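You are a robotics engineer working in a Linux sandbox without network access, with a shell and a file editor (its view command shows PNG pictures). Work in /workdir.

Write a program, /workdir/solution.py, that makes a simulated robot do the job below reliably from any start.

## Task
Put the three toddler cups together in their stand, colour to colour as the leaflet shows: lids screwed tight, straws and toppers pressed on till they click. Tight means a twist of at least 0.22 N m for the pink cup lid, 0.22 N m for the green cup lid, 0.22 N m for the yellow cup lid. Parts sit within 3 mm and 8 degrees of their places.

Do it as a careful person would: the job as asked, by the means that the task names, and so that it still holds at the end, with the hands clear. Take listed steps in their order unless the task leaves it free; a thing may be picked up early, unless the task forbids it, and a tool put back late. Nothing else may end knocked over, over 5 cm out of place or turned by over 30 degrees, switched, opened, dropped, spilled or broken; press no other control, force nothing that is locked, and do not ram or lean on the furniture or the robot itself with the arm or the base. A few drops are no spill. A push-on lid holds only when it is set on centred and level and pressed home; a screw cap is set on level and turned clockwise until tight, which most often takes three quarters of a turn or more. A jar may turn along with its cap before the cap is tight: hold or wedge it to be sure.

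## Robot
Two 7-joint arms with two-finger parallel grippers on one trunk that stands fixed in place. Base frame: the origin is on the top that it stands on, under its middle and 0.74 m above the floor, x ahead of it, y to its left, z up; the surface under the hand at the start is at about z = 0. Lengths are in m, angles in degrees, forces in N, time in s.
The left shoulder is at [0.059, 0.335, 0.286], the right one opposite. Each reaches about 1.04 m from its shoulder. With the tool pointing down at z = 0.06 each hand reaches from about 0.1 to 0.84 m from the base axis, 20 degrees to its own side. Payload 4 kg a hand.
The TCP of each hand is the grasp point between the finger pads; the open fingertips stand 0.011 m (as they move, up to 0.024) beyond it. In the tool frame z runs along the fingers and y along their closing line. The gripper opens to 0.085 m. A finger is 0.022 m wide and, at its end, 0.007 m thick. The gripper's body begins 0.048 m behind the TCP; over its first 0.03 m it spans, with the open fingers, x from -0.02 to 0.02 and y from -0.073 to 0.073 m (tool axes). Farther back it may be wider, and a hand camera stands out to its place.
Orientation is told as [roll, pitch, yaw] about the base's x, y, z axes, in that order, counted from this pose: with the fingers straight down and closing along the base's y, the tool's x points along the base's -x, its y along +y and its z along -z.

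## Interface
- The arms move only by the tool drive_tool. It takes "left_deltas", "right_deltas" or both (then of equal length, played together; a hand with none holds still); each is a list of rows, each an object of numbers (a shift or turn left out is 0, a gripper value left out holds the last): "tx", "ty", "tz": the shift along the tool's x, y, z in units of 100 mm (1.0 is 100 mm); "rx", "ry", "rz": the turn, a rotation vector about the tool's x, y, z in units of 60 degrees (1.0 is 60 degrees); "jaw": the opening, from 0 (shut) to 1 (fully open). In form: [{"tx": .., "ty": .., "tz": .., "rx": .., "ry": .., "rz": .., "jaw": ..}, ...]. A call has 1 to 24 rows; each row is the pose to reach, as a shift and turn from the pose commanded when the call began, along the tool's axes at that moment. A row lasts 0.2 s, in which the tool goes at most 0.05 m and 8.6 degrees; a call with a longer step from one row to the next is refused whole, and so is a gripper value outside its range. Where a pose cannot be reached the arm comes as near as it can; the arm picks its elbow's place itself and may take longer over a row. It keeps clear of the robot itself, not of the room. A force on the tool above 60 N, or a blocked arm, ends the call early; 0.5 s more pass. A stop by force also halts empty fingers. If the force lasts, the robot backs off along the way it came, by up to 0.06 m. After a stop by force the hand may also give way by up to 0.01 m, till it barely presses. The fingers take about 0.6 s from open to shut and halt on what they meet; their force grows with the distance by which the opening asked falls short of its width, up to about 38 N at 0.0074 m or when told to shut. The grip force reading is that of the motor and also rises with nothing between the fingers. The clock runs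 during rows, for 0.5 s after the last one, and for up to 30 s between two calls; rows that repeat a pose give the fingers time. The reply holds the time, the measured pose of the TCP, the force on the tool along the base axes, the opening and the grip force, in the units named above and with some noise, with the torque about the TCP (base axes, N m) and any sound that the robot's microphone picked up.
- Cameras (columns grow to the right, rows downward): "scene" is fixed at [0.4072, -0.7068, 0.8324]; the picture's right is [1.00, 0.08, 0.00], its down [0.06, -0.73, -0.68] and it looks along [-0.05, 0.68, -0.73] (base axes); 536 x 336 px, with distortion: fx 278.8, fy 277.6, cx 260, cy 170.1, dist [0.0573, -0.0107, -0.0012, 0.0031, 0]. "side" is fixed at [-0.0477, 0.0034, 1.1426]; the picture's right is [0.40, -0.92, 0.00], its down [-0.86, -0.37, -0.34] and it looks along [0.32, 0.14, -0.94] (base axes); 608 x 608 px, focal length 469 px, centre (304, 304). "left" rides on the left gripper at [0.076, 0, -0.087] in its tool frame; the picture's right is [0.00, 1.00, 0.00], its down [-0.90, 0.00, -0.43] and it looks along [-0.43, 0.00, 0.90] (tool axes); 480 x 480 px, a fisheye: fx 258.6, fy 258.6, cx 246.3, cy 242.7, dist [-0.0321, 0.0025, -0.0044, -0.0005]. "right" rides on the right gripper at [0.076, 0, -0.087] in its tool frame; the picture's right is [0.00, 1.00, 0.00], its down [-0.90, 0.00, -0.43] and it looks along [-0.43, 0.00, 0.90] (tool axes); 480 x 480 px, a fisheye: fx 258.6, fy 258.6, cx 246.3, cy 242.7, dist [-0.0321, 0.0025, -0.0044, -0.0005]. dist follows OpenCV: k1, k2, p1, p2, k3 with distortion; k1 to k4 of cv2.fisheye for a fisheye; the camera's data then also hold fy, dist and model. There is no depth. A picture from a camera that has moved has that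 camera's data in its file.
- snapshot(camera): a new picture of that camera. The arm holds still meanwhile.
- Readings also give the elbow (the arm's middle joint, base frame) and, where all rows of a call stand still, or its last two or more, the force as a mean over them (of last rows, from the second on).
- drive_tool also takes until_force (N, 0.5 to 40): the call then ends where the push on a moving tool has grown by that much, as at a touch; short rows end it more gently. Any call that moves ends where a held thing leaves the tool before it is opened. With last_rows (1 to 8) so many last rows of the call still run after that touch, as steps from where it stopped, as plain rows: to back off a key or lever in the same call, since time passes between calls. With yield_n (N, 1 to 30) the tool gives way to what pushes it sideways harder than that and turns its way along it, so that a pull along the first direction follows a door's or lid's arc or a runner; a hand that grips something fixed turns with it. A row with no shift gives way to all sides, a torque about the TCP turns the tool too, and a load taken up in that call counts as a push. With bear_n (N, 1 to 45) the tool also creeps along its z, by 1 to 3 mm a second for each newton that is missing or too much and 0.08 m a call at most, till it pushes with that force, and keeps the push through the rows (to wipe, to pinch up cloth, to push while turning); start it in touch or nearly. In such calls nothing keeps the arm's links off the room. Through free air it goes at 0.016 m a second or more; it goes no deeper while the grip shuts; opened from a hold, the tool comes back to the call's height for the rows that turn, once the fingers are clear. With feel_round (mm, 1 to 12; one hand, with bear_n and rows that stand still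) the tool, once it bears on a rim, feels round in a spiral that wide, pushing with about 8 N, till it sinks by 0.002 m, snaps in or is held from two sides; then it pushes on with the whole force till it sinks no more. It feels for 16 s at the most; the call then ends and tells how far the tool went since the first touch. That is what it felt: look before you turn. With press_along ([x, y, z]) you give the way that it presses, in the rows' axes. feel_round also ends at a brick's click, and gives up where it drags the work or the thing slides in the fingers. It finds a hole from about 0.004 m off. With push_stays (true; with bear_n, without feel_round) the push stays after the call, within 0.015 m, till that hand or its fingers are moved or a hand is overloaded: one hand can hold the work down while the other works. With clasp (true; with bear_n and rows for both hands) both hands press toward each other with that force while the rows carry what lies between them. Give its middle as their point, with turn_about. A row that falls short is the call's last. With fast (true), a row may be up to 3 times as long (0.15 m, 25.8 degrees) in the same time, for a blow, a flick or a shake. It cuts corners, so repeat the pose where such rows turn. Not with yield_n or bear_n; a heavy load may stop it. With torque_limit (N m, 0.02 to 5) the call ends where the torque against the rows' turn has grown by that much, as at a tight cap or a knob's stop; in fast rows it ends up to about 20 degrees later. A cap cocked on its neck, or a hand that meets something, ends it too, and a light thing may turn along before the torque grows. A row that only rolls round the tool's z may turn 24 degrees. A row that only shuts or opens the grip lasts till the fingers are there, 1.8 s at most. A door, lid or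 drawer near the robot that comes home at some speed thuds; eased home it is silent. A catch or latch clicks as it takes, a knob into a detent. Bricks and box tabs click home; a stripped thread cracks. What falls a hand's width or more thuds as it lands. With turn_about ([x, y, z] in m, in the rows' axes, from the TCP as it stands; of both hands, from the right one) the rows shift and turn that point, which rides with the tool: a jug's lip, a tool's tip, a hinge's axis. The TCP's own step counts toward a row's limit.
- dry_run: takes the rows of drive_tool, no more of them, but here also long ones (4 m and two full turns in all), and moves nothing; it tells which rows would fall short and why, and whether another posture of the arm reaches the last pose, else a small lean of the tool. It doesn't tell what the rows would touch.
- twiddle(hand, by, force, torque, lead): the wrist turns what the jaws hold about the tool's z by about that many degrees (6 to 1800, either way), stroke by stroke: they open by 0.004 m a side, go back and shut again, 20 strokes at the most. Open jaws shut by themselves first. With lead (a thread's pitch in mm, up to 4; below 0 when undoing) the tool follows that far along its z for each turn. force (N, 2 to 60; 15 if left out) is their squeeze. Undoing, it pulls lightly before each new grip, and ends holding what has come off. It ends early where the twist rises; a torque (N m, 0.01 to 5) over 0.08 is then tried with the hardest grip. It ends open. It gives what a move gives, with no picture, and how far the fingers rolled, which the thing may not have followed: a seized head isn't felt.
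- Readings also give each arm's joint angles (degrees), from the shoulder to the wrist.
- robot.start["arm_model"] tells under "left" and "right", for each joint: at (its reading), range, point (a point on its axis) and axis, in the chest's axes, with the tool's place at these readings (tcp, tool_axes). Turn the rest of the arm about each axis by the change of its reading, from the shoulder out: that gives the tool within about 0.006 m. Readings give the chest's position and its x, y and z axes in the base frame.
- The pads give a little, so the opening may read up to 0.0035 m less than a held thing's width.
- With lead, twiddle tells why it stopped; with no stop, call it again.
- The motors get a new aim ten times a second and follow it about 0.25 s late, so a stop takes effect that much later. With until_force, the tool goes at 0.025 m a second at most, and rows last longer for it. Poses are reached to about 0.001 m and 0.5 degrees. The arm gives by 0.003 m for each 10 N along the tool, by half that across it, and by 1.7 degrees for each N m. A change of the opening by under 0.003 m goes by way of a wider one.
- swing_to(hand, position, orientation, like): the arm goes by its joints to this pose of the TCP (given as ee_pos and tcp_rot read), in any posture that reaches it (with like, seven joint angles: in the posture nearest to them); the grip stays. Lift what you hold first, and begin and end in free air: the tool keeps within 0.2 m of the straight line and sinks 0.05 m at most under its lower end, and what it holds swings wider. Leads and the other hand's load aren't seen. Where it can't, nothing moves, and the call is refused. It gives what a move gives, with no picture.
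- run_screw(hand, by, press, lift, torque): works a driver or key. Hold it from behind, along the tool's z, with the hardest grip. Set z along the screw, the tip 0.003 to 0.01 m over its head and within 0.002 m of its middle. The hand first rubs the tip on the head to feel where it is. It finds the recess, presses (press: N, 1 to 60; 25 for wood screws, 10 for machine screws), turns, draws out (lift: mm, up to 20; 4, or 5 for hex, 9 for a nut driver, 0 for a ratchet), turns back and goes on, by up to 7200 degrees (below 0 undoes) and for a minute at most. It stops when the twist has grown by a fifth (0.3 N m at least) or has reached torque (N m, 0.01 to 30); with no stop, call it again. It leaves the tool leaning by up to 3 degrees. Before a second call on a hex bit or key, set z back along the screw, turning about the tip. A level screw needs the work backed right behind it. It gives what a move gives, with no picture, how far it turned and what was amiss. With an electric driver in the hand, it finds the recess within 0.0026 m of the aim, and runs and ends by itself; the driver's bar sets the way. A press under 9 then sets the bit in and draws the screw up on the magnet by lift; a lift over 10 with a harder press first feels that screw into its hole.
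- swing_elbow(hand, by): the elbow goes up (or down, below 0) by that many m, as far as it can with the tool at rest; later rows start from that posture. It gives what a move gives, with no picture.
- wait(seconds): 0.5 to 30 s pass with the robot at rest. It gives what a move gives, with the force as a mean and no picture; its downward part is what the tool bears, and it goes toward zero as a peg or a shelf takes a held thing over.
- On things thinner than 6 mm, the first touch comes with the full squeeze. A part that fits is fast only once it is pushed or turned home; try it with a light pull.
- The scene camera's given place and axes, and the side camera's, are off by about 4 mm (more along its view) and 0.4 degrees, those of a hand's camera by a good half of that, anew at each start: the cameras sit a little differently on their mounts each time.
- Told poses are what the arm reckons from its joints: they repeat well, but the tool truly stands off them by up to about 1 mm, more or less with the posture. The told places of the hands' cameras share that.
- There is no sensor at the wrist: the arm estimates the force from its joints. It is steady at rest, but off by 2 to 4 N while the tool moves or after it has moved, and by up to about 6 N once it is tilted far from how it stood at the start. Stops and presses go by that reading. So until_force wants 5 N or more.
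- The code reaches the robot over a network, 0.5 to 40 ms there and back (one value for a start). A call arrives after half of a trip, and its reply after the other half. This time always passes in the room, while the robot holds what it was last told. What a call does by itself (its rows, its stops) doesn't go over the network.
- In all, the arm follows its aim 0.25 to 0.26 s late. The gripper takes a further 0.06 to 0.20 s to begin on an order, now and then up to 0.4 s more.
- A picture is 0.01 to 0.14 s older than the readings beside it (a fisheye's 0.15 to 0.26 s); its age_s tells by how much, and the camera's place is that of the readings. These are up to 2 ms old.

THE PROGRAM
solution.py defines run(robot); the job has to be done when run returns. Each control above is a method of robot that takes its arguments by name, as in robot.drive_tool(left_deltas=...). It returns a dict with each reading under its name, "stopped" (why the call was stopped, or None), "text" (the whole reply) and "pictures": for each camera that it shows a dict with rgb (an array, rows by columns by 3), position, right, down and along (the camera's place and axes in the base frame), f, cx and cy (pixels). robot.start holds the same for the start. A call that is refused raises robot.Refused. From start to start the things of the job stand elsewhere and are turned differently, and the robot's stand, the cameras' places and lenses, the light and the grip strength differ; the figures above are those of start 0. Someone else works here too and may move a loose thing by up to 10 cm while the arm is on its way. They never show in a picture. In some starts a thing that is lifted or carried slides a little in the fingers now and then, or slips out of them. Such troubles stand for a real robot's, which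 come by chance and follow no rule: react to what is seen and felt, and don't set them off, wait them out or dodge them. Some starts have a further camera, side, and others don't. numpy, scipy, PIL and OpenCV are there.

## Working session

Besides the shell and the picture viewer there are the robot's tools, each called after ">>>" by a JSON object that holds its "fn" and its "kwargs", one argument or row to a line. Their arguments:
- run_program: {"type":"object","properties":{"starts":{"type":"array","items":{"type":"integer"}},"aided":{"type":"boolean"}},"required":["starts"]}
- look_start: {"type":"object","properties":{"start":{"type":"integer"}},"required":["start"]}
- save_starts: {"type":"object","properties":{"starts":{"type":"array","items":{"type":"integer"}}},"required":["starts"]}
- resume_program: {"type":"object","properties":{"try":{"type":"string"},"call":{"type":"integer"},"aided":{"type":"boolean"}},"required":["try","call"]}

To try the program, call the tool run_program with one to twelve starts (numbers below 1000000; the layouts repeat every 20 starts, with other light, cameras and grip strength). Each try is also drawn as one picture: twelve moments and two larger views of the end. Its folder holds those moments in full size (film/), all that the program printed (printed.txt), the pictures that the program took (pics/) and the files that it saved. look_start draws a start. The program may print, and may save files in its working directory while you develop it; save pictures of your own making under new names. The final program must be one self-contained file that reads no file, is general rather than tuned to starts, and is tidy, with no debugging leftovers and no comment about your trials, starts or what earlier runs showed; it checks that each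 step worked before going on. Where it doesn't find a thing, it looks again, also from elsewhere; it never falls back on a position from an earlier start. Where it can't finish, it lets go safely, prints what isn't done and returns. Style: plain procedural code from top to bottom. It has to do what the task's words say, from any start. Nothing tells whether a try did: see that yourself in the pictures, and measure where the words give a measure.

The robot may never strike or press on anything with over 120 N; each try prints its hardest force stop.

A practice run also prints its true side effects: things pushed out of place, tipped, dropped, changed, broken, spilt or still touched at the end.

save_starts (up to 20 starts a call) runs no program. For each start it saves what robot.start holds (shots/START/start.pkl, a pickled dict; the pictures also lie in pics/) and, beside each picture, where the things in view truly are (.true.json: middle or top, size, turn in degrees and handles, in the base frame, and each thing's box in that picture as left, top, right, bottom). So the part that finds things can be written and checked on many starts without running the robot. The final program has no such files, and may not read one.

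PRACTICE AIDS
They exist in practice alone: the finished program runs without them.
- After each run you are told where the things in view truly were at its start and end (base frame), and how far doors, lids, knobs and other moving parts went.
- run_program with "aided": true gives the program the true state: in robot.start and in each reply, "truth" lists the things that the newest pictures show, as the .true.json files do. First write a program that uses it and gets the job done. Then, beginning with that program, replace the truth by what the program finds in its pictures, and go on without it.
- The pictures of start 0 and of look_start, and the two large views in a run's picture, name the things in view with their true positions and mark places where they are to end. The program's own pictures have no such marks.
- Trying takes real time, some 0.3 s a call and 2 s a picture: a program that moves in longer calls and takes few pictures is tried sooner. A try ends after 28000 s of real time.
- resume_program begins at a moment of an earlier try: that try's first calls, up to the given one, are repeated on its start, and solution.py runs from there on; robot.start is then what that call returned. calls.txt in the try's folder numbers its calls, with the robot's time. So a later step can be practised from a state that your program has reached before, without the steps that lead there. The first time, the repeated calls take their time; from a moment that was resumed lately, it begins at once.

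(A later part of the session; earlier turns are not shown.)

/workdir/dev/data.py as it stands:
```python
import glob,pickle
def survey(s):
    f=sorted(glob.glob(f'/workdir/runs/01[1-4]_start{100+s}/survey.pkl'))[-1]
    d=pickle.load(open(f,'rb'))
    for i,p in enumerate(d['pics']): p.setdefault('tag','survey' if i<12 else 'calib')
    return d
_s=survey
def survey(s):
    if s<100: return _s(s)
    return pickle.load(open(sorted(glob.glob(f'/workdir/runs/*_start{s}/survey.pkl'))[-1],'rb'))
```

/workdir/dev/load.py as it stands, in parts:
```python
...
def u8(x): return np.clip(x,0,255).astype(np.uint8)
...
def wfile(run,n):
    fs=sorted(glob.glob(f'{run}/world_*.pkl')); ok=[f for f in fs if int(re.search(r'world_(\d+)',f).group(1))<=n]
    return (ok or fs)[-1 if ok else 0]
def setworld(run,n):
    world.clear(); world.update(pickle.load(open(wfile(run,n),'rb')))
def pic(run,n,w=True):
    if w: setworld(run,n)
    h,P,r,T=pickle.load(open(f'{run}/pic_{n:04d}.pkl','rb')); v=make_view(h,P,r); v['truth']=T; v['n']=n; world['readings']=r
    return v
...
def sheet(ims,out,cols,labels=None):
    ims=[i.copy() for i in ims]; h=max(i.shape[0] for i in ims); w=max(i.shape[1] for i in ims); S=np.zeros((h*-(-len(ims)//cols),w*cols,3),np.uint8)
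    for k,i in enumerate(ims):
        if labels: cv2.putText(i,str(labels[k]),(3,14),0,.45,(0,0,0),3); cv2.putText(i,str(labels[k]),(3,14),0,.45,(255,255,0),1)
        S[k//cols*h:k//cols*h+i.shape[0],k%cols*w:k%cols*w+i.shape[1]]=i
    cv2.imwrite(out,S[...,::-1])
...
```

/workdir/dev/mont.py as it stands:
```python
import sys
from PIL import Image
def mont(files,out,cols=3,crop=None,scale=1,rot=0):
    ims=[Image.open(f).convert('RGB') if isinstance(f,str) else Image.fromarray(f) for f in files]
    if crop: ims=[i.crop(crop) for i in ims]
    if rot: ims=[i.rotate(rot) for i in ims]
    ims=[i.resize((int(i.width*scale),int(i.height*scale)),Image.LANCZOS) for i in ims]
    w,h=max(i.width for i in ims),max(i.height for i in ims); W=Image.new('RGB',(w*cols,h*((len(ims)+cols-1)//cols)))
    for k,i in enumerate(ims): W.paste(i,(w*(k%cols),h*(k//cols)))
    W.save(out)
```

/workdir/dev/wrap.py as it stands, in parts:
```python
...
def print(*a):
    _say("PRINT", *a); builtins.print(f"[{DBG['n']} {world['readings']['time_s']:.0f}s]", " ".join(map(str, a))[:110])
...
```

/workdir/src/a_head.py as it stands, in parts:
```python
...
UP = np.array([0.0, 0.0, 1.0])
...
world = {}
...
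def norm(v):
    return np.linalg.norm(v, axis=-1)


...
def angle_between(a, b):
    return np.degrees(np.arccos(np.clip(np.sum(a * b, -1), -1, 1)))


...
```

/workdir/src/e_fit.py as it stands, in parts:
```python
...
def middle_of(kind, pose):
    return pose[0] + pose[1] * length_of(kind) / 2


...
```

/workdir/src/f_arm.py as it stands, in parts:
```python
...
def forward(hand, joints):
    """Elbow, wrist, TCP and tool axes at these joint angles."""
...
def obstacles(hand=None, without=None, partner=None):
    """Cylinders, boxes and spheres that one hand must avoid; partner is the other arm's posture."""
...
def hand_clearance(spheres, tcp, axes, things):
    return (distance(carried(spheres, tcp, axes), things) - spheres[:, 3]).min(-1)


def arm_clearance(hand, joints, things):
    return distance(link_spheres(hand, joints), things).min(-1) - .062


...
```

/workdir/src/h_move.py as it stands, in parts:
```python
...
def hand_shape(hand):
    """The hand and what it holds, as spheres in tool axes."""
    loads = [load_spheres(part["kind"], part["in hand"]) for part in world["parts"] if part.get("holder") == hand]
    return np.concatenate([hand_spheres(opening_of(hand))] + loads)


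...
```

```bash
cd /workdir && export OMP_NUM_THREADS=1 OPENBLAS_NUM_THREADS=1 && cat > dev/moves.py <<'E'
import sys,pickle,numpy as np
np.set_printoptions(precision=4,suppress=True,linewidth=200)
run=sys.argv[1]; a,b=int(sys.argv[2]),int(sys.argv[3])
C=pickle.load(open(run+'/calls.pkl','rb')); last={}
for n,name,args,r in C:
    T=r.get('truth') or []
    ch=[]
    for t in T:
        k=t['name']; c=np.array(t['centre'])
        if k in last and np.linalg.norm(c-last[k][0])>.0015: ch.append(f"{k}: {last[k][0]}(@{last[k][1]})->{c} tilt {t.get('tilt')}")
        last[k]=(c,n)
    if a<=n<=b:
        h=args.get('hand') or args.get('camera') or ('left' if 'left_deltas' in args else 'right')
        print(n,name,h,r.get('time_s'),np.array(r.get(h+'_ee_pos',[0])),np.round(r.get(h+'_tcp_rot',[0])),np.round(r.get(h+'_joint angles',[0])).astype(int), 'F',r.get(h+'_ft_force'),len(T))
        for c in ch: print('      ',c)
E
python3 dev/moves.py runs/018_start8 272 326
```

```text
272 wait right 555.2 [ 0.2903 -0.4197  0.3402] [ -0.   0. 180.] [-20  -9   1 108   0  80  21] F [0.1, 0.6, -1.0] 16
       straw seal: [ 0.173 -0.209  0.019](@271)->[ 0.482 -0.222  0.019] tilt 83
       straw seal: [ 0.482 -0.222  0.019](@272)->[ 0.413 -0.215  0.053] tilt 0
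       straw seal: [ 0.413 -0.215  0.053](@272)->[ 0.173 -0.209  0.019] tilt 76
273 snapshot left None [0] [0] [0] F None 16
       straw seal: [ 0.173 -0.209  0.019](@272)->[ 0.482 -0.222  0.019] tilt 83
       straw seal: [ 0.482 -0.222  0.019](@273)->[ 0.413 -0.215  0.053] tilt 0
       straw seal: [ 0.413 -0.215  0.053](@273)->[ 0.173 -0.209  0.019] tilt 76
274 drive_tool left 559.2 [0.3359 0.0619 0.1456] [   0.  -15. -150.] [ 34  26   0 108 -17  54 -52] F [0.1, -0.8, -1.2] 16
       straw seal: [ 0.173 -0.209  0.019](@273)->[ 0.482 -0.222  0.019] tilt 83
       straw seal: [ 0.482 -0.222  0.019](@274)->[ 0.413 -0.215  0.053] tilt 0
       straw seal: [ 0.413 -0.215  0.053](@274)->[ 0.173 -0.209  0.019] tilt 76
275 swing_to left 564.4 [ 0.4704 -0.2868  0.5928] [-29.  54.  89.] [ 62  24  11  51 -10  46  25] F [-2.0, 1.3, -0.5] 16
       straw seal: [ 0.173 -0.209  0.019](@274)->[ 0.482 -0.222  0.019] tilt 83
       straw seal: [ 0.482 -0.222  0.019](@275)->[ 0.413 -0.215  0.053] tilt 0
       straw seal: [ 0.413 -0.215  0.053](@275)->[ 0.173 -0.209  0.019] tilt 76
276 swing_to left 567.2 [ 0.5182 -0.2195  0.0994] [-15.   5.  62.] [51 55  0 58  3 51 65] F [-1.4, 0.9, 0.4] 16
       straw seal: [ 0.173 -0.209  0.019](@275)->[ 0.482 -0.222  0.019] tilt 83
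       straw seal: [ 0.482 -0.222  0.019](@276)->[ 0.413 -0.215  0.053] tilt 0
       straw seal: [ 0.413 -0.215  0.053](@276)->[ 0.173 -0.209  0.019] tilt 76
277 wait right 568.4 [ 0.2903 -0.4198  0.3402] [ -0.   0. 180.] [-20  -9   2 108   0  80  21] F [1.0, 0.6, -1.3] 16
       straw seal: [ 0.173 -0.209  0.019](@276)->[ 0.482 -0.222  0.019] tilt 83
       straw seal: [ 0.482 -0.222  0.019](@277)->[ 0.413 -0.215  0.053] tilt 0
       straw seal: [ 0.413 -0.215  0.053](@277)->[ 0.173 -0.209  0.019] tilt 76
278 snapshot left None [0] [0] [0] F None 16
       straw seal: [ 0.173 -0.209  0.019](@277)->[ 0.482 -0.222  0.019] tilt 83
       straw seal: [ 0.482 -0.222  0.019](@278)->[ 0.413 -0.215  0.053] tilt 0
       straw seal: [ 0.413 -0.215  0.053](@278)->[ 0.173 -0.209  0.019] tilt 76
279 swing_to left 572.8 [ 0.4895 -0.1605  0.09  ] [-15.   6.  62.] [48 48 -2 78  2 38 66] F [0.6, -0.4, -1.5] 16
       straw seal: [ 0.173 -0.209  0.019](@278)->[ 0.482 -0.222  0.019] tilt 83
       straw seal: [ 0.482 -0.222  0.019](@279)->[ 0.413 -0.215  0.053] tilt 0
       straw seal: [ 0.413 -0.215  0.053](@279)->[ 0.173 -0.209  0.019] tilt 76
280 wait right 574.0 [ 0.2903 -0.4197  0.3402] [ -0.   0. 180.] [-20  -9   2 108   0  80  21] F [1.0, 0.1, -1.0] 16
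       straw seal: [ 0.173 -0.209  0.019](@279)->[ 0.482 -0.222  0.019] tilt 83
       straw seal: [ 0.482 -0.222  0.019](@280)->[ 0.413 -0.215  0.053] tilt 0
       straw seal: [ 0.413 -0.215  0.053](@280)->[ 0.173 -0.209  0.019] tilt 76
281 snapshot left None [0] [0] [0] F None 16
       straw seal: [ 0.173 -0.209  0.019](@280)->[ 0.482 -0.222  0.019] tilt 83
       straw seal: [ 0.482 -0.222  0.019](@281)->[ 0.413 -0.215  0.053] tilt 0
       straw seal: [ 0.413 -0.215  0.053](@281)->[ 0.173 -0.209  0.019] tilt 76
282 drive_tool left 578.4 [ 0.4896 -0.1607  0.0897] [-15.   6.  62.] [48 48 -2 78  2 38 66] F [1.2, 0.2, -1.7] 16
       straw seal: [ 0.173 -0.209  0.019](@281)->[ 0.482 -0.222  0.019] tilt 83
       straw seal: [ 0.482 -0.222  0.019](@282)->[ 0.413 -0.215  0.053] tilt 0
       straw seal: [ 0.413 -0.215  0.053](@282)->[ 0.173 -0.209  0.019] tilt 76
283 drive_tool left 579.2 [ 0.4902 -0.1602  0.0901] [-15.   7.  63.] [46 48 -3 78  2 38 67] F [-0.9, 0.7, -0.7] 16
       straw seal: [ 0.173 -0.209  0.019](@282)->[ 0.482 -0.222  0.019] tilt 83
       straw seal: [ 0.482 -0.222  0.019](@283)->[ 0.413 -0.215  0.053] tilt 0
       straw seal: [ 0.413 -0.215  0.053](@283)->[ 0.173 -0.209  0.019] tilt 76
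284 drive_tool left 581.4 [ 0.4962 -0.1677  0.0533] [-15.   7.  63.] [47 52 -3 78  2 34 66] F [-1.7, 2.1, -1.5] 16
       straw seal: [ 0.173 -0.209  0.019](@283)->[ 0.482 -0.222  0.019] tilt 83
       straw seal: [ 0.482 -0.222  0.019](@284)->[ 0.413 -0.215  0.053] tilt 0
       straw seal: [ 0.413 -0.215  0.053](@284)->[ 0.173 -0.209  0.019] tilt 76
285 drive_tool left 583.3 [ 0.4989 -0.1714  0.0415] [-15.   7.  62.] [46 53 -3 76  2 34 67] F [-2.2, 1.8, 0.5] 16
       straw seal: [ 0.173 -0.209  0.019](@284)->[ 0.482 -0.222  0.019] tilt 83
       straw seal: [ 0.482 -0.222  0.019](@285)->[ 0.413 -0.215  0.053] tilt 0
       straw seal: [ 0.413 -0.215  0.053](@285)->[ 0.173 -0.209  0.019] tilt 76
286 drive_tool left 584.2 [ 0.4989 -0.1714  0.0418] [-15.   7.  62.] [46 53 -3 77  2 34 67] F [-1.9, 2.0, 0.4] 16
       straw seal: [ 0.173 -0.209  0.019](@285)->[ 0.482 -0.222  0.019] tilt 83
       straw seal: [ 0.482 -0.222  0.019](@286)->[ 0.413 -0.215  0.053] tilt 0
       straw seal: [ 0.413 -0.215  0.053](@286)->[ 0.173 -0.209  0.019] tilt 76
287 drive_tool left 585.2 [ 0.4994 -0.1714  0.0434] [-15.   7.  63.] [46 53 -3 76  2 34 66] F [-2.6, 2.4, 0.0] 16
       straw seal: [ 0.173 -0.209  0.019](@286)->[ 0.482 -0.222  0.019] tilt 83
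       straw seal: [ 0.482 -0.222  0.019](@287)->[ 0.413 -0.215  0.053] tilt 0
       straw seal: [ 0.413 -0.215  0.053](@287)->[ 0.173 -0.209  0.019] tilt 76
288 drive_tool left 586.1 [ 0.4983 -0.1712  0.0408] [-15.   7.  63.] [47 53 -3 77  2 34 66] F [-0.6, 1.4, 1.0] 16
       straw seal: [ 0.173 -0.209  0.019](@287)->[ 0.482 -0.222  0.019] tilt 83
       straw seal: [ 0.482 -0.222  0.019](@288)->[ 0.413 -0.215  0.053] tilt 0
       straw seal: [ 0.413 -0.215  0.053](@288)->[ 0.173 -0.209  0.019] tilt 76
289 drive_tool left 587.4 [ 0.4985 -0.171   0.0411] [-15.   7.  62.] [46 53 -3 77  2 34 67] F [-0.3, 2.0, -0.1] 16
       straw seal: [ 0.173 -0.209  0.019](@288)->[ 0.481 -0.222  0.019] tilt 83
       straw seal: [ 0.481 -0.222  0.019](@289)->[ 0.413 -0.215  0.053] tilt 0
       straw seal: [ 0.413 -0.215  0.053](@289)->[ 0.173 -0.209  0.019] tilt 76
290 drive_tool left 590.1 [ 0.4981 -0.1713  0.0913] [-15.   7.  62.] [47 49 -2 75  1 40 68] F [-0.3, 0.7, -1.4] 16
       straw seal: [ 0.173 -0.209  0.019](@289)->[ 0.48  -0.222  0.069] tilt 83
       straw seal: [ 0.48  -0.222  0.069](@290)->[ 0.413 -0.215  0.053] tilt 0
       straw seal: [ 0.413 -0.215  0.053](@290)->[ 0.173 -0.209  0.019] tilt 76
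291 swing_to left 594.6 [0.1462 0.1681 0.2641] [ 19. -37.  53.] [ 85  16   6 111  10  92  39] F [-1.8, -1.0, -2.0] 16
       bamboo cup stand: [0.311 0.153 0.013](@290)->[0.309 0.16  0.013] tilt 0
       pink cup boot: [0.311 0.253 0.032](@290)->[0.312 0.26  0.032] tilt 0
       pink toddler cup: [0.311 0.253 0.066](@290)->[0.312 0.26  0.066] tilt 0
       straw seal: [ 0.173 -0.209  0.019](@290)->[0.128 0.155 0.209] tilt 34
       green cup boot: [0.317 0.153 0.032](@290)->[0.315 0.16  0.032] tilt 0
       green toddler cup: [0.317 0.153 0.066](@290)->[0.315 0.16  0.066] tilt 0
       straw seal: [0.128 0.155 0.209](@291)->[ 0.239 -0.125  0.053] tilt 0
       yellow cup boot: [0.322 0.054 0.032](@290)->[0.318 0.061 0.032] tilt 0
       yellow toddler cup: [0.322 0.054 0.066](@290)->[0.318 0.061 0.066] tilt 0
       straw seal: [ 0.239 -0.125  0.053](@291)->[ 0.014 -0.126  0.019] tilt 76
       pink cup lid: [ 0.076 -0.227  0.019](@290)->[-0.072 -0.212  0.019] tilt 0
       pink drinking straw: [ 0.083 -0.054  0.026](@290)->[0.041 0.044 0.009] tilt 103
       rabbit topper: [0.178 0.465 0.032](@290)->[0.179 0.473 0.032] tilt 0
       green cup lid: [ 0.358 -0.138  0.023](@290)->[ 0.188 -0.048  0.023] tilt 0
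292 swing_to left 597.6 [0.3074 0.2456 0.2477] [  1. -75.  59.] [ 73  37  -1 124  44  89  14] F [-2.9, 0.2, -1.3] 16
       straw seal: [ 0.014 -0.126  0.019](@291)->[0.319 0.259 0.191] tilt 6
       straw seal: [0.319 0.259 0.191](@292)->[ 0.239 -0.125  0.053] tilt 0
       straw seal: [ 0.239 -0.125  0.053](@292)->[ 0.014 -0.126  0.019] tilt 76
293 wait right 598.9 [ 0.2903 -0.4198  0.3402] [ -0.   0. 180.] [-20  -9   2 108   0  80  21] F [0.8, 0.3, -1.1] 16
       straw seal: [ 0.014 -0.126  0.019](@292)->[0.319 0.26  0.191] tilt 6
       straw seal: [0.319 0.26  0.191](@293)->[ 0.239 -0.125  0.053] tilt 0
       straw seal: [ 0.239 -0.125  0.053](@293)->[ 0.014 -0.126  0.019] tilt 76
294 snapshot left None [0] [0] [0] F None 16
       straw seal: [ 0.014 -0.126  0.019](@293)->[0.319 0.26  0.191] tilt 6
       straw seal: [0.319 0.26  0.191](@294)->[ 0.239 -0.125  0.053] tilt 0
       straw seal: [ 0.239 -0.125  0.053](@294)->[ 0.014 -0.126  0.019] tilt 76
295 swing_to left 600.9 [0.302 0.244 0.234] [  0. -75.  60.] [ 74  39  -1 124  44  88  12] F [-1.4, -1.0, -2.1] 16
       straw seal: [ 0.014 -0.126  0.019](@294)->[0.314 0.258 0.177] tilt 6
       straw seal: [0.314 0.258 0.177](@295)->[ 0.239 -0.125  0.053] tilt 0
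       straw seal: [ 0.239 -0.125  0.053](@295)->[ 0.014 -0.126  0.019] tilt 76
296 wait right 602.1 [ 0.2903 -0.4198  0.3402] [ -0.   0. 180.] [-20  -9   2 108   0  80  21] F [0.8, 0.2, -0.7] 16
       straw seal: [ 0.014 -0.126  0.019](@295)->[0.314 0.258 0.178] tilt 6
       straw seal: [0.314 0.258 0.178](@296)->[ 0.239 -0.125  0.053] tilt 0
       straw seal: [ 0.239 -0.125  0.053](@296)->[ 0.014 -0.126  0.019] tilt 76
297 snapshot left None [0] [0] [0] F None 16
       straw seal: [ 0.014 -0.126  0.019](@296)->[0.314 0.258 0.178] tilt 5
       straw seal: [0.314 0.258 0.178](@297)->[ 0.239 -0.125  0.053] tilt 0
       straw seal: [ 0.239 -0.125  0.053](@297)->[ 0.014 -0.126  0.019] tilt 76
298 drive_tool left 604.0 [0.3049 0.2479 0.2353] [ -1. -75.  61.] [ 74  38  -1 124  44  88  12] F [-2.2, -0.3, -3.0] 16
       straw seal: [ 0.014 -0.126  0.019](@297)->[0.317 0.262 0.178] tilt 6
       straw seal: [0.317 0.262 0.178](@298)->[ 0.239 -0.125  0.053] tilt 0
       straw seal: [ 0.239 -0.125  0.053](@298)->[ 0.014 -0.126  0.019] tilt 76
299 drive_tool left 604.9 [0.3049 0.2481 0.234 ] [  0. -75.  60.] [ 73  38  -1 124  44  88  12] F [-2.0, 2.5, -2.3] 16
       straw seal: [ 0.014 -0.126  0.019](@298)->[0.316 0.262 0.177] tilt 5
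       straw seal: [0.316 0.262 0.177](@299)->[ 0.239 -0.125  0.053] tilt 0
       straw seal: [ 0.239 -0.125  0.053](@299)->[ 0.014 -0.126  0.019] tilt 76
300 drive_tool left 605.8 [0.3049 0.249  0.235 ] [  0. -75.  60.] [ 73  38  -1 124  44  88  12] F [-1.6, 0.9, -1.5] 16
       straw seal: [ 0.014 -0.126  0.019](@299)->[0.316 0.263 0.178] tilt 5
       straw seal: [0.316 0.263 0.178](@300)->[ 0.239 -0.125  0.053] tilt 0
       straw seal: [ 0.239 -0.125  0.053](@300)->[ 0.014 -0.126  0.019] tilt 76
301 drive_tool left 610.3 [0.3056 0.248  0.1426] [  0. -75.  60.] [ 73  53  -1 124  46  78   2] F [-1.5, 0.1, -1.8] 16
       straw seal: [ 0.014 -0.126  0.019](@300)->[0.317 0.262 0.086] tilt 5
       straw seal: [0.317 0.262 0.086](@301)->[ 0.239 -0.125  0.053] tilt 0
       straw seal: [ 0.239 -0.125  0.053](@301)->[ 0.014 -0.126  0.019] tilt 76
302 drive_tool left 611.2 [0.3046 0.2481 0.1427] [ -1. -75.  61.] [ 74  54  -1 124  46  78   1] F [-0.2, 2.3, -1.5] 16
       straw seal: [ 0.014 -0.126  0.019](@301)->[0.316 0.262 0.086] tilt 6
       straw seal: [0.316 0.262 0.086](@302)->[ 0.239 -0.125  0.053] tilt 0
       straw seal: [ 0.239 -0.125  0.053](@302)->[ 0.014 -0.126  0.019] tilt 76
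303 drive_tool left 612.0 [0.3047 0.2481 0.1427] [ -1. -75.  61.] [ 74  54  -1 124  46  78   1] F [-0.7, 2.5, -1.5] 16
       straw seal: [ 0.014 -0.126  0.019](@302)->[0.316 0.262 0.086] tilt 6
       straw seal: [0.316 0.262 0.086](@303)->[ 0.239 -0.125  0.053] tilt 0
       straw seal: [ 0.239 -0.125  0.053](@303)->[ 0.014 -0.126  0.019] tilt 76
304 drive_tool left 613.3 [0.3055 0.2482 0.1428] [  0. -75.  60.] [ 73  53  -1 124  46  78   2] F [-1.5, 1.5, -2.4] 16
       straw seal: [ 0.014 -0.126  0.019](@303)->[0.317 0.262 0.086] tilt 5
       straw seal: [0.317 0.262 0.086](@304)->[ 0.239 -0.125  0.053] tilt 0
       straw seal: [ 0.239 -0.125  0.053](@304)->[ 0.014 -0.126  0.019] tilt 76
305 drive_tool left 616.1 [0.3053 0.2486 0.1373] [  1. -75.  60.] [ 74  55  -1 123  46  77   1] F [0.0, 0.4, 0.6] 16
       straw seal: [ 0.014 -0.126  0.019](@304)->[0.317 0.263 0.081] tilt 5
       straw seal: [0.317 0.263 0.081](@305)->[ 0.239 -0.125  0.053] tilt 0
       straw seal: [ 0.239 -0.125  0.053](@305)->[ 0.014 -0.126  0.019] tilt 76
306 drive_tool left 633.4 [0.3048 0.2461 0.1343] [  3. -76.  56.] [ 74  55  -1 123  46  78   1] F [-2.2, 0.8, 5.9] 16
       pink toddler cup: [0.312 0.261 0.066](@305)->[0.311 0.259 0.066] tilt 1
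       straw seal: [ 0.014 -0.126  0.019](@305)->[0.312 0.259 0.079] tilt 1
       straw seal: [0.312 0.259 0.079](@306)->[ 0.239 -0.125  0.053] tilt 0
       straw seal: [ 0.239 -0.125  0.053](@306)->[ 0.014 -0.126  0.019] tilt 76
307 drive_tool left 635.1 [0.3048 0.2468 0.1345] [  2. -75.  58.] [ 73  55  -1 123  46  78   1] F [-3.6, 0.3, 0.6] 16
       straw seal: [ 0.014 -0.126  0.019](@306)->[0.312 0.26  0.079] tilt 0
       straw seal: [0.312 0.26  0.079](@307)->[ 0.239 -0.125  0.053] tilt 0
       straw seal: [ 0.239 -0.125  0.053](@307)->[ 0.014 -0.126  0.019] tilt 76
308 drive_tool left 636.4 [0.3044 0.2463 0.1336] [  2. -75.  58.] [ 73  55  -2 123  46  77   2] F [-2.2, -1.5, -1.9] 16
       straw seal: [ 0.014 -0.126  0.019](@307)->[0.312 0.26  0.079] tilt 0
       straw seal: [0.312 0.26  0.079](@308)->[ 0.239 -0.125  0.053] tilt 0
       straw seal: [ 0.239 -0.125  0.053](@308)->[ 0.014 -0.126  0.019] tilt 76
309 drive_tool left 638.1 [0.2803 0.2042 0.1469] [  2. -75.  58.] [ 76  53  -4 116  40  84   5] F [-0.9, 0.6, -2.6] 16
       straw seal: [ 0.014 -0.126  0.019](@308)->[0.312 0.259 0.079] tilt 0
       straw seal: [0.312 0.259 0.079](@309)->[ 0.239 -0.125  0.053] tilt 0
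       straw seal: [ 0.239 -0.125  0.053](@309)->[ 0.014 -0.126  0.019] tilt 76
310 drive_tool left 639.2 [0.2804 0.2044 0.1469] [  2. -75.  58.] [ 76  53  -4 116  40  84   5] F [-0.7, 0.6, -2.5] 16
       straw seal: [ 0.014 -0.126  0.019](@309)->[0.312 0.259 0.079] tilt 0
       straw seal: [0.312 0.259 0.079](@310)->[ 0.239 -0.125  0.053] tilt 0
       straw seal: [ 0.239 -0.125  0.053](@310)->[ 0.014 -0.126  0.019] tilt 76
311 wait right 640.4 [ 0.2903 -0.4197  0.3402] [ -0.   0. 180.] [-20  -9   2 108   0  80  21] F [0.8, 0.4, -1.2] 16
       straw seal: [ 0.014 -0.126  0.019](@310)->[0.312 0.259 0.079] tilt 0
       straw seal: [0.312 0.259 0.079](@311)->[ 0.239 -0.125  0.053] tilt 0
       straw seal: [ 0.239 -0.125  0.053](@311)->[ 0.014 -0.126  0.019] tilt 76
312 snapshot left None [0] [0] [0] F None 16
       straw seal: [ 0.014 -0.126  0.019](@311)->[0.312 0.259 0.079] tilt 0
       straw seal: [0.312 0.259 0.079](@312)->[ 0.239 -0.125  0.053] tilt 0
       straw seal: [ 0.239 -0.125  0.053](@312)->[ 0.014 -0.126  0.019] tilt 76
313 swing_to left 645.0 [0.3715 0.2421 0.3381] [-23. -29. 118.] [ 36  12 -10  98  32  92  16] F [-1.8, -0.6, -2.1] 16
       straw seal: [ 0.014 -0.126  0.019](@312)->[0.312 0.259 0.079] tilt 0
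       straw seal: [0.312 0.259 0.079](@313)->[ 0.239 -0.125  0.053] tilt 0
       straw seal: [ 0.239 -0.125  0.053](@313)->[ 0.014 -0.126  0.019] tilt 76
314 swing_to left 649.5 [0.2899 0.5005 0.34  ] [  0.   0. 180.] [-33  -3   3 104   0  80  37] F [-1.4, 0.5, -0.7] 16
       straw seal: [ 0.014 -0.126  0.019](@313)->[0.312 0.259 0.079] tilt 0
       straw seal: [0.312 0.259 0.079](@314)->[ 0.239 -0.125  0.053] tilt 0
       straw seal: [ 0.239 -0.125  0.053](@314)->[ 0.014 -0.126  0.019] tilt 76
315 drive_tool right 650.8 [ 0.2903 -0.4198  0.3402] [ -0.   0. 180.] [-20  -9   2 108   0  80  21] F [-0.2, 0.5, -1.0] 16
       straw seal: [ 0.014 -0.126  0.019](@314)->[0.312 0.259 0.079] tilt 0
       straw seal: [0.312 0.259 0.079](@315)->[ 0.239 -0.125  0.053] tilt 0
       straw seal: [ 0.239 -0.125  0.053](@315)->[ 0.014 -0.126  0.019] tilt 76
316 swing_to right 655.3 [ 0.1563 -0.2691  0.1384] [  20.  -44. -132.] [ 61  31  -1 130  12  66 -16] F [0.1, 1.2, -0.8] 16
       straw seal: [ 0.014 -0.126  0.019](@315)->[0.312 0.259 0.079] tilt 0
       straw seal: [0.312 0.259 0.079](@316)->[ 0.239 -0.125  0.053] tilt 0
       straw seal: [ 0.239 -0.125  0.053](@316)->[ 0.014 -0.126  0.019] tilt 76
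317 wait right 656.5 [ 0.1564 -0.2689  0.1385] [  20.  -43. -132.] [ 61  31  -1 130  12  66 -16] F [0.3, 1.4, -0.8] 16
       straw seal: [ 0.014 -0.126  0.019](@316)->[0.312 0.259 0.079] tilt 0
       straw seal: [0.312 0.259 0.079](@317)->[ 0.239 -0.125  0.053] tilt 0
       straw seal: [ 0.239 -0.125  0.053](@317)->[ 0.014 -0.126  0.019] tilt 76
318 snapshot right None [0] [0] [0] F None 16
       straw seal: [ 0.014 -0.126  0.019](@317)->[0.312 0.259 0.079] tilt 0
       straw seal: [0.312 0.259 0.079](@318)->[ 0.239 -0.125  0.053] tilt 0
       straw seal: [ 0.239 -0.125  0.053](@318)->[ 0.014 -0.126  0.019] tilt 76
319 wait right 659.2 [ 0.1564 -0.269   0.1385] [  20.  -43. -132.] [ 61  31  -1 130  12  66 -16] F [0.4, 1.3, -0.8] 16
       straw seal: [ 0.014 -0.126  0.019](@318)->[0.312 0.259 0.079] tilt 0
       straw seal: [0.312 0.259 0.079](@319)->[ 0.239 -0.125  0.053] tilt 0
       straw seal: [ 0.239 -0.125  0.053](@319)->[ 0.014 -0.126  0.019] tilt 76
320 snapshot right None [0] [0] [0] F None 16
       straw seal: [ 0.014 -0.126  0.019](@319)->[0.312 0.259 0.079] tilt 0
       straw seal: [0.312 0.259 0.079](@320)->[ 0.239 -0.125  0.053] tilt 0
       straw seal: [ 0.239 -0.125  0.053](@320)->[ 0.014 -0.126  0.019] tilt 76
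321 wait right 662.6 [ 0.1564 -0.269   0.1385] [  20.  -43. -132.] [ 61  31  -1 130  12  66 -16] F [0.5, 0.9, -0.7] 16
       straw seal: [ 0.014 -0.126  0.019](@320)->[0.312 0.259 0.079] tilt 0
       straw seal: [0.312 0.259 0.079](@321)->[ 0.239 -0.125  0.053] tilt 0
       straw seal: [ 0.239 -0.125  0.053](@321)->[ 0.014 -0.126  0.019] tilt 76
322 snapshot right None [0] [0] [0] F None 16
       straw seal: [ 0.014 -0.126  0.019](@321)->[0.312 0.259 0.079] tilt 0
       straw seal: [0.312 0.259 0.079](@322)->[ 0.239 -0.125  0.053] tilt 0
       straw seal: [ 0.239 -0.125  0.053](@322)->[ 0.014 -0.126  0.019] tilt 76
323 swing_to right 665.6 [ 0.1713 -0.2541  0.1035] [  17.  -29. -127.] [ 61  26  -1 137  16  49 -19] F [-0.3, -0.8, -0.7] 16
       straw seal: [ 0.014 -0.126  0.019](@322)->[0.312 0.259 0.079] tilt 0
       straw seal: [0.312 0.259 0.079](@323)->[ 0.239 -0.125  0.053] tilt 0
       straw seal: [ 0.239 -0.125  0.053](@323)->[ 0.014 -0.126  0.019] tilt 76
324 wait right 666.7 [ 0.1712 -0.2542  0.1035] [  17.  -29. -127.] [ 61  26  -1 137  16  49 -19] F [-0.1, -0.4, -1.1] 16
       straw seal: [ 0.014 -0.126  0.019](@323)->[0.312 0.259 0.079] tilt 0
       straw seal: [0.312 0.259 0.079](@324)->[ 0.239 -0.125  0.053] tilt 0
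       straw seal: [ 0.239 -0.125  0.053](@324)->[ 0.014 -0.126  0.019] tilt 76
325 snapshot right None [0] [0] [0] F None 16
       straw seal: [ 0.014 -0.126  0.019](@324)->[0.312 0.259 0.079] tilt 0
       straw seal: [0.312 0.259 0.079](@325)->[ 0.239 -0.125  0.053] tilt 0
       straw seal: [ 0.239 -0.125  0.053](@325)->[ 0.014 -0.126  0.019] tilt 76
326 swing_to right 677.1 [ 0.29   -0.4203  0.3401] [  0.   0. 180.] [-20  -9   1 108   0  80  21] F [-0.1, 1.4, -1.5] 16
       straw seal: [ 0.014 -0.126  0.019](@325)->[0.312 0.259 0.079] tilt 0
       straw seal: [0.312 0.259 0.079](@326)->[ 0.239 -0.125  0.053] tilt 0
       straw seal: [ 0.239 -0.125  0.053](@326)->[ 0.014 -0.126  0.019] tilt 76
```

```bash
cd /workdir && export OMP_NUM_THREADS=1 OPENBLAS_NUM_THREADS=1 && cat > dev/moves.py <<'E'
"""moves.py RUN FROM TO [q]: calls and what truly moved"""
import sys,pickle,numpy as np
np.set_printoptions(precision=3,suppress=True,linewidth=200)
run=sys.argv[1]; a,b=int(sys.argv[2]),int(sys.argv[3]); quiet=len(sys.argv)>4
C=pickle.load(open(run+'/calls.pkl','rb')); last={}
for n,name,args,r in C:
    ch=[]; seen={}
    for t in r.get('truth') or []:
        k=t['name']; seen[k]=seen.get(k,0)+1; k=(k,seen[k]); c=np.array(t['centre'])
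        if k in last and np.linalg.norm(c-last[k])>.0025: ch.append(f"{k[0][:14]}{k[1]} {last[k]}->{c} t{t.get('tilt')}")
        last[k]=c
    if a<=n<=b and name not in('wait','snapshot') and (not quiet or len(ch)>1):
        h=args.get('hand') or ('left' if 'left_deltas' in args else 'right')
        print(n,name[:5],h,r.get('time_s'),np.array(r.get(h+'_ee_pos',[0])),np.round(r.get(h+'_joint angles',[0])).astype(int),'; '.join(ch[:1 if quiet else 3]),len(ch))
E
cat > /tmp/a.py <<'E'
exec(open('dev/load.py').read())
run='runs/018_start8'; C={c[0]:c for c in pickle.load(open(run+'/calls.pkl','rb'))}
setworld(run,290); print(wfile(run,290)); world['readings']=C[290][3]
print(C[291][2]); print(C[291][3]['text'][:300])
a=np.array(C[290][3]['left_joint angles']); b=np.array(C[291][2]['like'])
sp=hand_shape('left'); th=obstacles('left')
for s in np.linspace(0,1,11):
    q=a+s*(b-a); e,w,t,R=forward('left',q); print(f'{s:.1f}',t,e,w,hand_clearance(sp,t,R,th).round(3),arm_clearance('left',q,th).round(3))
print(world['trays'],world['corner'])
for p in world['parts']:
    if p['pose']: print(p['colour'],p['kind'],middle_of(p['kind'],p['pose']).round(3),round(float(angle_between(p['pose'][1],UP))))
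sheet([u8(pic(run,n)['rgb']) for n in (278,281,294,318)],'v/a.png',2,(278,281,294,318))
E
python3 /tmp/a.py; ls runs/018_start8 runs/018_start8/film | grep -v "pic_\|world_"
```

```text
runs/018_start8/world_0290_put.pkl
{'hand': 'left', 'position': [0.146352720534304, 0.1673977754559991, 0.26396483706536633], 'orientation': [19.0997604316266, -36.93713878477518, 53.18299971337772], 'like': [85.18090069818811, 16.637530519169307, 6.1230679585330305, 110.95457339472256, 10.05477279039544, 91.85941952276215, 38.418895151690414]}
time_s: 594.6
left_ee_pos: [0.1462, 0.1681, 0.2641]
left_tcp_rot: [19.1, -36.8, 53.0]
left_ft_force: [-1.8, -1.0, -2.0]
left_torque: [0.12, -0.43, -0.38]
left_width: 0.0143
left_grip_force: 27.5
left_joint angles: [85.3, 16.2, 6.5, 111.3, 10.2, 91.7, 38.8]
left_elbow: [0.0748, 0.2129, 0.6902]
right_
0.0 [ 0.4991 -0.1708  0.0914] [0.2759 0.0984 0.563 ] [ 0.4448 -0.1005  0.3879] 0.016 0.061
0.1 [ 0.4455 -0.1549  0.0996] [0.2499 0.097  0.5803] [ 0.4079 -0.1092  0.4034] 0.025 0.059
0.2 [ 0.3952 -0.1328  0.1101] [0.2241 0.0988 0.5967] [ 0.371  -0.1141  0.4181] 0.026 0.058
0.3 [ 0.3487 -0.1055  0.1228] [0.199  0.1036 0.6121] [ 0.3347 -0.1152  0.4318] 0.035 0.057
0.4 [ 0.3063 -0.0737  0.1376] [0.1749 0.1114 0.6265] [ 0.2993 -0.1127  0.4446] 0.062 0.057
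0.5 [ 0.2682 -0.0382  0.1545] [0.1522 0.1221 0.6398] [ 0.2651 -0.1068  0.4563] 0.068 0.057
0.6 [0.2347 0.0001 0.1733] [0.1312 0.1354 0.652 ] [ 0.2324 -0.0976  0.467 ] 0.069 0.058
0.7 [0.2058 0.0406 0.1939] [0.1122 0.1511 0.6631] [ 0.2015 -0.0855  0.4765] 0.076 0.059
0.8 [0.1814 0.0824 0.216 ] [0.0956 0.169  0.6729] [ 0.1727 -0.0707  0.4848] 0.058 0.061
0.9 [0.1616 0.1249 0.2394] [0.0815 0.1887 0.6816] [ 0.1462 -0.0534  0.4919] 0.065 0.063
1.0 [0.1464 0.1674 0.264 ] [0.0701 0.2099 0.689 ] [ 0.1221 -0.034   0.4977] 0.088 0.066
[array([ 0.307, -0.214,  0.   ]), array([0.307, 0.515, 0.   ])] [ 0.599 -0.409]
pink boot [0.311 0.253 0.031] 0
green boot [0.316 0.152 0.031] 0
yellow boot [0.321 0.054 0.031] 0
pink cup [0.311 0.253 0.065] 0
green cup [0.316 0.152 0.065] 0
yellow cup [0.321 0.054 0.065] 0
green seal [ 0.176 -0.209  0.016] 76
yellow seal [0.155 0.613 0.016] 81
pink lid [ 0.075 -0.226  0.018] 0
green lid [ 0.358 -0.137  0.022] 0
yellow lid [ 0.264 -0.22   0.022] 0
pink straw [ 0.084 -0.053  0.026] 0
green straw [ 0.315 -0.374  0.026] 0
yellow straw [ 0.107 -0.005  0.026] 0
pink topper [0.178 0.465 0.024] 0
green topper [0.521 0.482 0.02 ] 0
yellow topper [0.132 0.182 0.02 ] 0
runs/018_start8:
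calls.pkl
calls.txt
film
film.png
log.txt
pics
printed.txt
solution.py

runs/018_start8/film:
00_0s.png
01_54s.png
02_168s.png
03_305s.png
04_469s.png
05_717s.png
06_1005s.png
07_1317s.png
08_1667s.png
09_2088s.png
10_2582s.png
11_3100s.png
```

View /workdir/v/a.png

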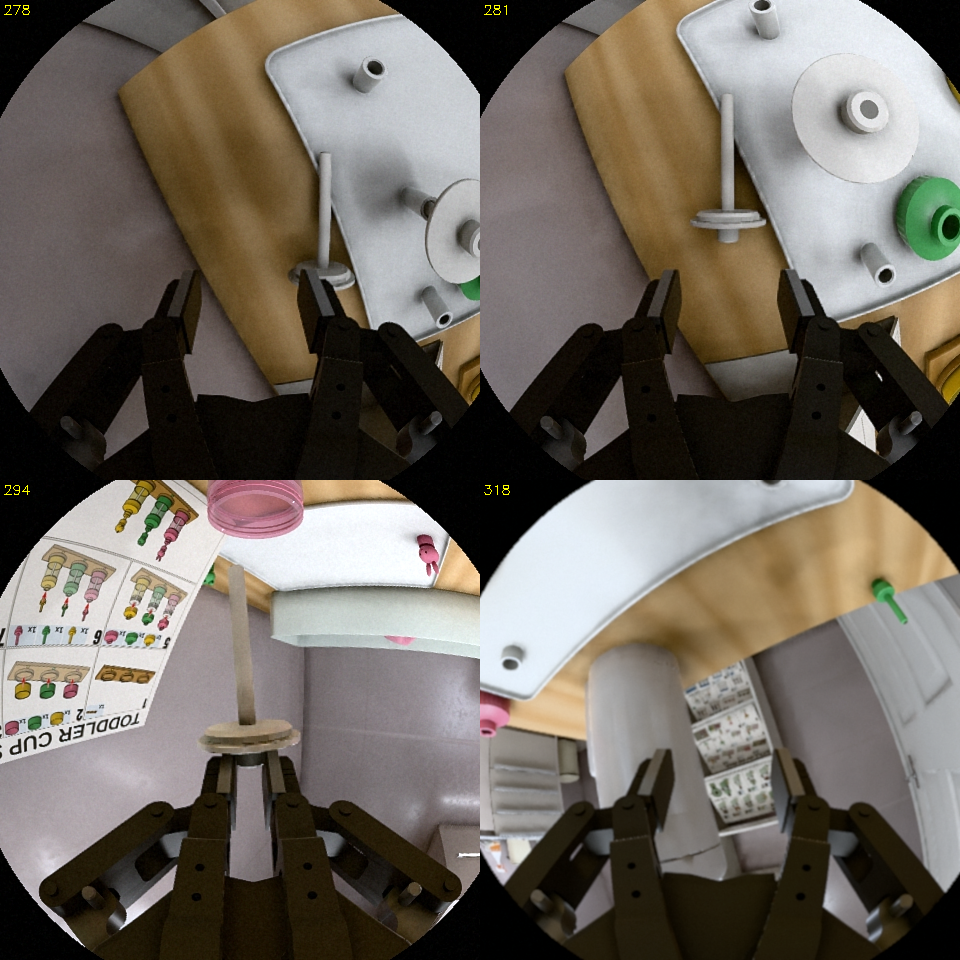

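```bash
cd /workdir && export OMP_NUM_THREADS=1 OPENBLAS_NUM_THREADS=1; for s in 3 5 10 11 12 14 17; do echo "== $s"; grep "PRINT\|GONE\|SURVEY\|RELAY\|INSPECT\|END" runs/018_start$s/log.txt | cut -c1-130; done
```

```text
== 3
[350 697s] --- INSPECT yellow seal
[363 728s] --- RELAY yellow seal
[368 755s] GONE [('yellow lid', array([ 0.4397, -0.5644,  0.018 ]))]
[797 1530s] PRINT green straw: it can't be made out in the fingers
[806 1548s] --- SURVEY
[1031 1888s] PRINT All three cups are together.
[1031 1888s] END cpu 246
== 5
[171 361s] PRINT yellow boot: its seat isn't where it was
[179 378s] --- SURVEY
[366 759s] PRINT green cup: it won't go in
[374 774s] --- SURVEY
[526 1068s] --- INSPECT green seal
[542 1103s] PRINT green seal: it can't be found or reached
[542 1103s] --- SURVEY
[1216 2254s] PRINT All three cups are together.
[1216 2254s] END cpu 303
== 10
[943 1716s] PRINT All three cups are together.
[943 1716s] END cpu 178
== 11
[318 632s] GONE [('green seal', array([ 0.4884, -0.1308,  0.0199]))]
[324 655s] GONE [('green seal', array([ 0.5135, -0.2775,  0.019 ]))]
[332 681s] GONE [('green seal', array([ 0.4731, -0.2075,  0.0236]))]
[336 693s] GONE [('green seal', array([ 0.5194, -0.18  ,  0.0236]))]
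[336 693s] --- INSPECT green seal
[370 764s] PRINT green seal: its place stays unsure
[370 764s] --- SURVEY
[426 881s] GONE [('yellow seal', None)]
[426 881s] PRINT yellow seal: it can't be found or reached
[426 881s] --- SURVEY
[509 1048s] --- INSPECT yellow seal
[519 1069s] PRINT yellow seal: it can't be found or reached
[519 1069s] --- SURVEY
[565 1169s] GONE [('yellow seal', array([ 0.4881, -0.131 ,  0.0217]))]
[569 1186s] GONE [('yellow seal', array([ 0.5158, -0.2742,  0.0173]))]
[1144 2178s] PRINT All three cups are together.
[1144 2178s] END cpu 309
== 12
[378 757s] PRINT yellow seal: it sits badly in the fingers
[384 777s] --- SURVEY
[1010 1848s] PRINT All three cups are together.
[1010 1848s] END cpu 232
== 14
[81 196s] PRINT pink boot: its seat isn't where it was
[89 214s] --- SURVEY
[218 450s] PRINT pink boot: its seat isn't where it was
[226 466s] --- SURVEY
[286 592s] PRINT pink boot: its seat isn't where it was
[294 607s] --- SURVEY
[338 703s] GONE [('pink boot', array([0.3399, 0.461 , 0.0208]))]
[361 754s] PRINT pink boot: its seat isn't where it was
[369 769s] --- SURVEY
[1216 2237s] PRINT All three cups are together.
[1216 2237s] END cpu 362
== 17
[322 623s] PRINT pink seal: it sits badly in the fingers
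[330 637s] --- SURVEY
[383 747s] PRINT green seal: the fingers met something
[386 750s] --- SURVEY
[430 836s] GONE [('pink seal', None)]
[446 861s] PRINT yellow seal: the fingers missed it
[446 861s] --- SURVEY
[490 934s] GONE [('pink seal', array([0.4538, 0.3379, 0.0231])), ('green seal', None), ('yellow seal', None)]
[490 934s] PRINT green seal: it can't be found or reached
[490 934s] --- SURVEY
[551 1067s] PRINT pink seal: the fingers missed it
[551 1067s] --- SURVEY
[589 1121s] --- INSPECT yellow seal
[602 1174s] PRINT yellow seal: it can't be found or reached
[602 1174s] --- SURVEY
[685 1367s] GONE [('green seal', None)]
[685 1367s] PRINT green seal: it can't be found or reached
[685 1367s] --- SURVEY
[763 1517s] --- INSPECT green seal
[780 1557s] GONE [('green seal', array([ 0.5115, -0.2647,  0.0186]))]
[787 1584s] --- RELAY green seal
[819 1670s] GONE [('green seal', array([0.2368, 0.1285, 0.0082]))]
[901 1838s] PRINT pink lid: its seat isn't where it was
[909 1854s] --- SURVEY
[1220 2369s] PRINT pink lid: its seat isn't where it was
[1228 2384s] --- SURVEY
[1268 2440s] PRINT pink lid: the part beneath it is missing
[1268 2440s] --- SURVEY
[1311 2513s] GONE [('pink seal', None)]
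[1311 2513s] PRINT pink seal: it can't be found or reached
[1311 2513s] --- SURVEY
[1492 2816s] --- INSPECT pink straw
[1505 2844s] --- RELAY pink straw
[1763 3260s] PRINT All three cups are together.
[1763 3260s] END cpu 530
```

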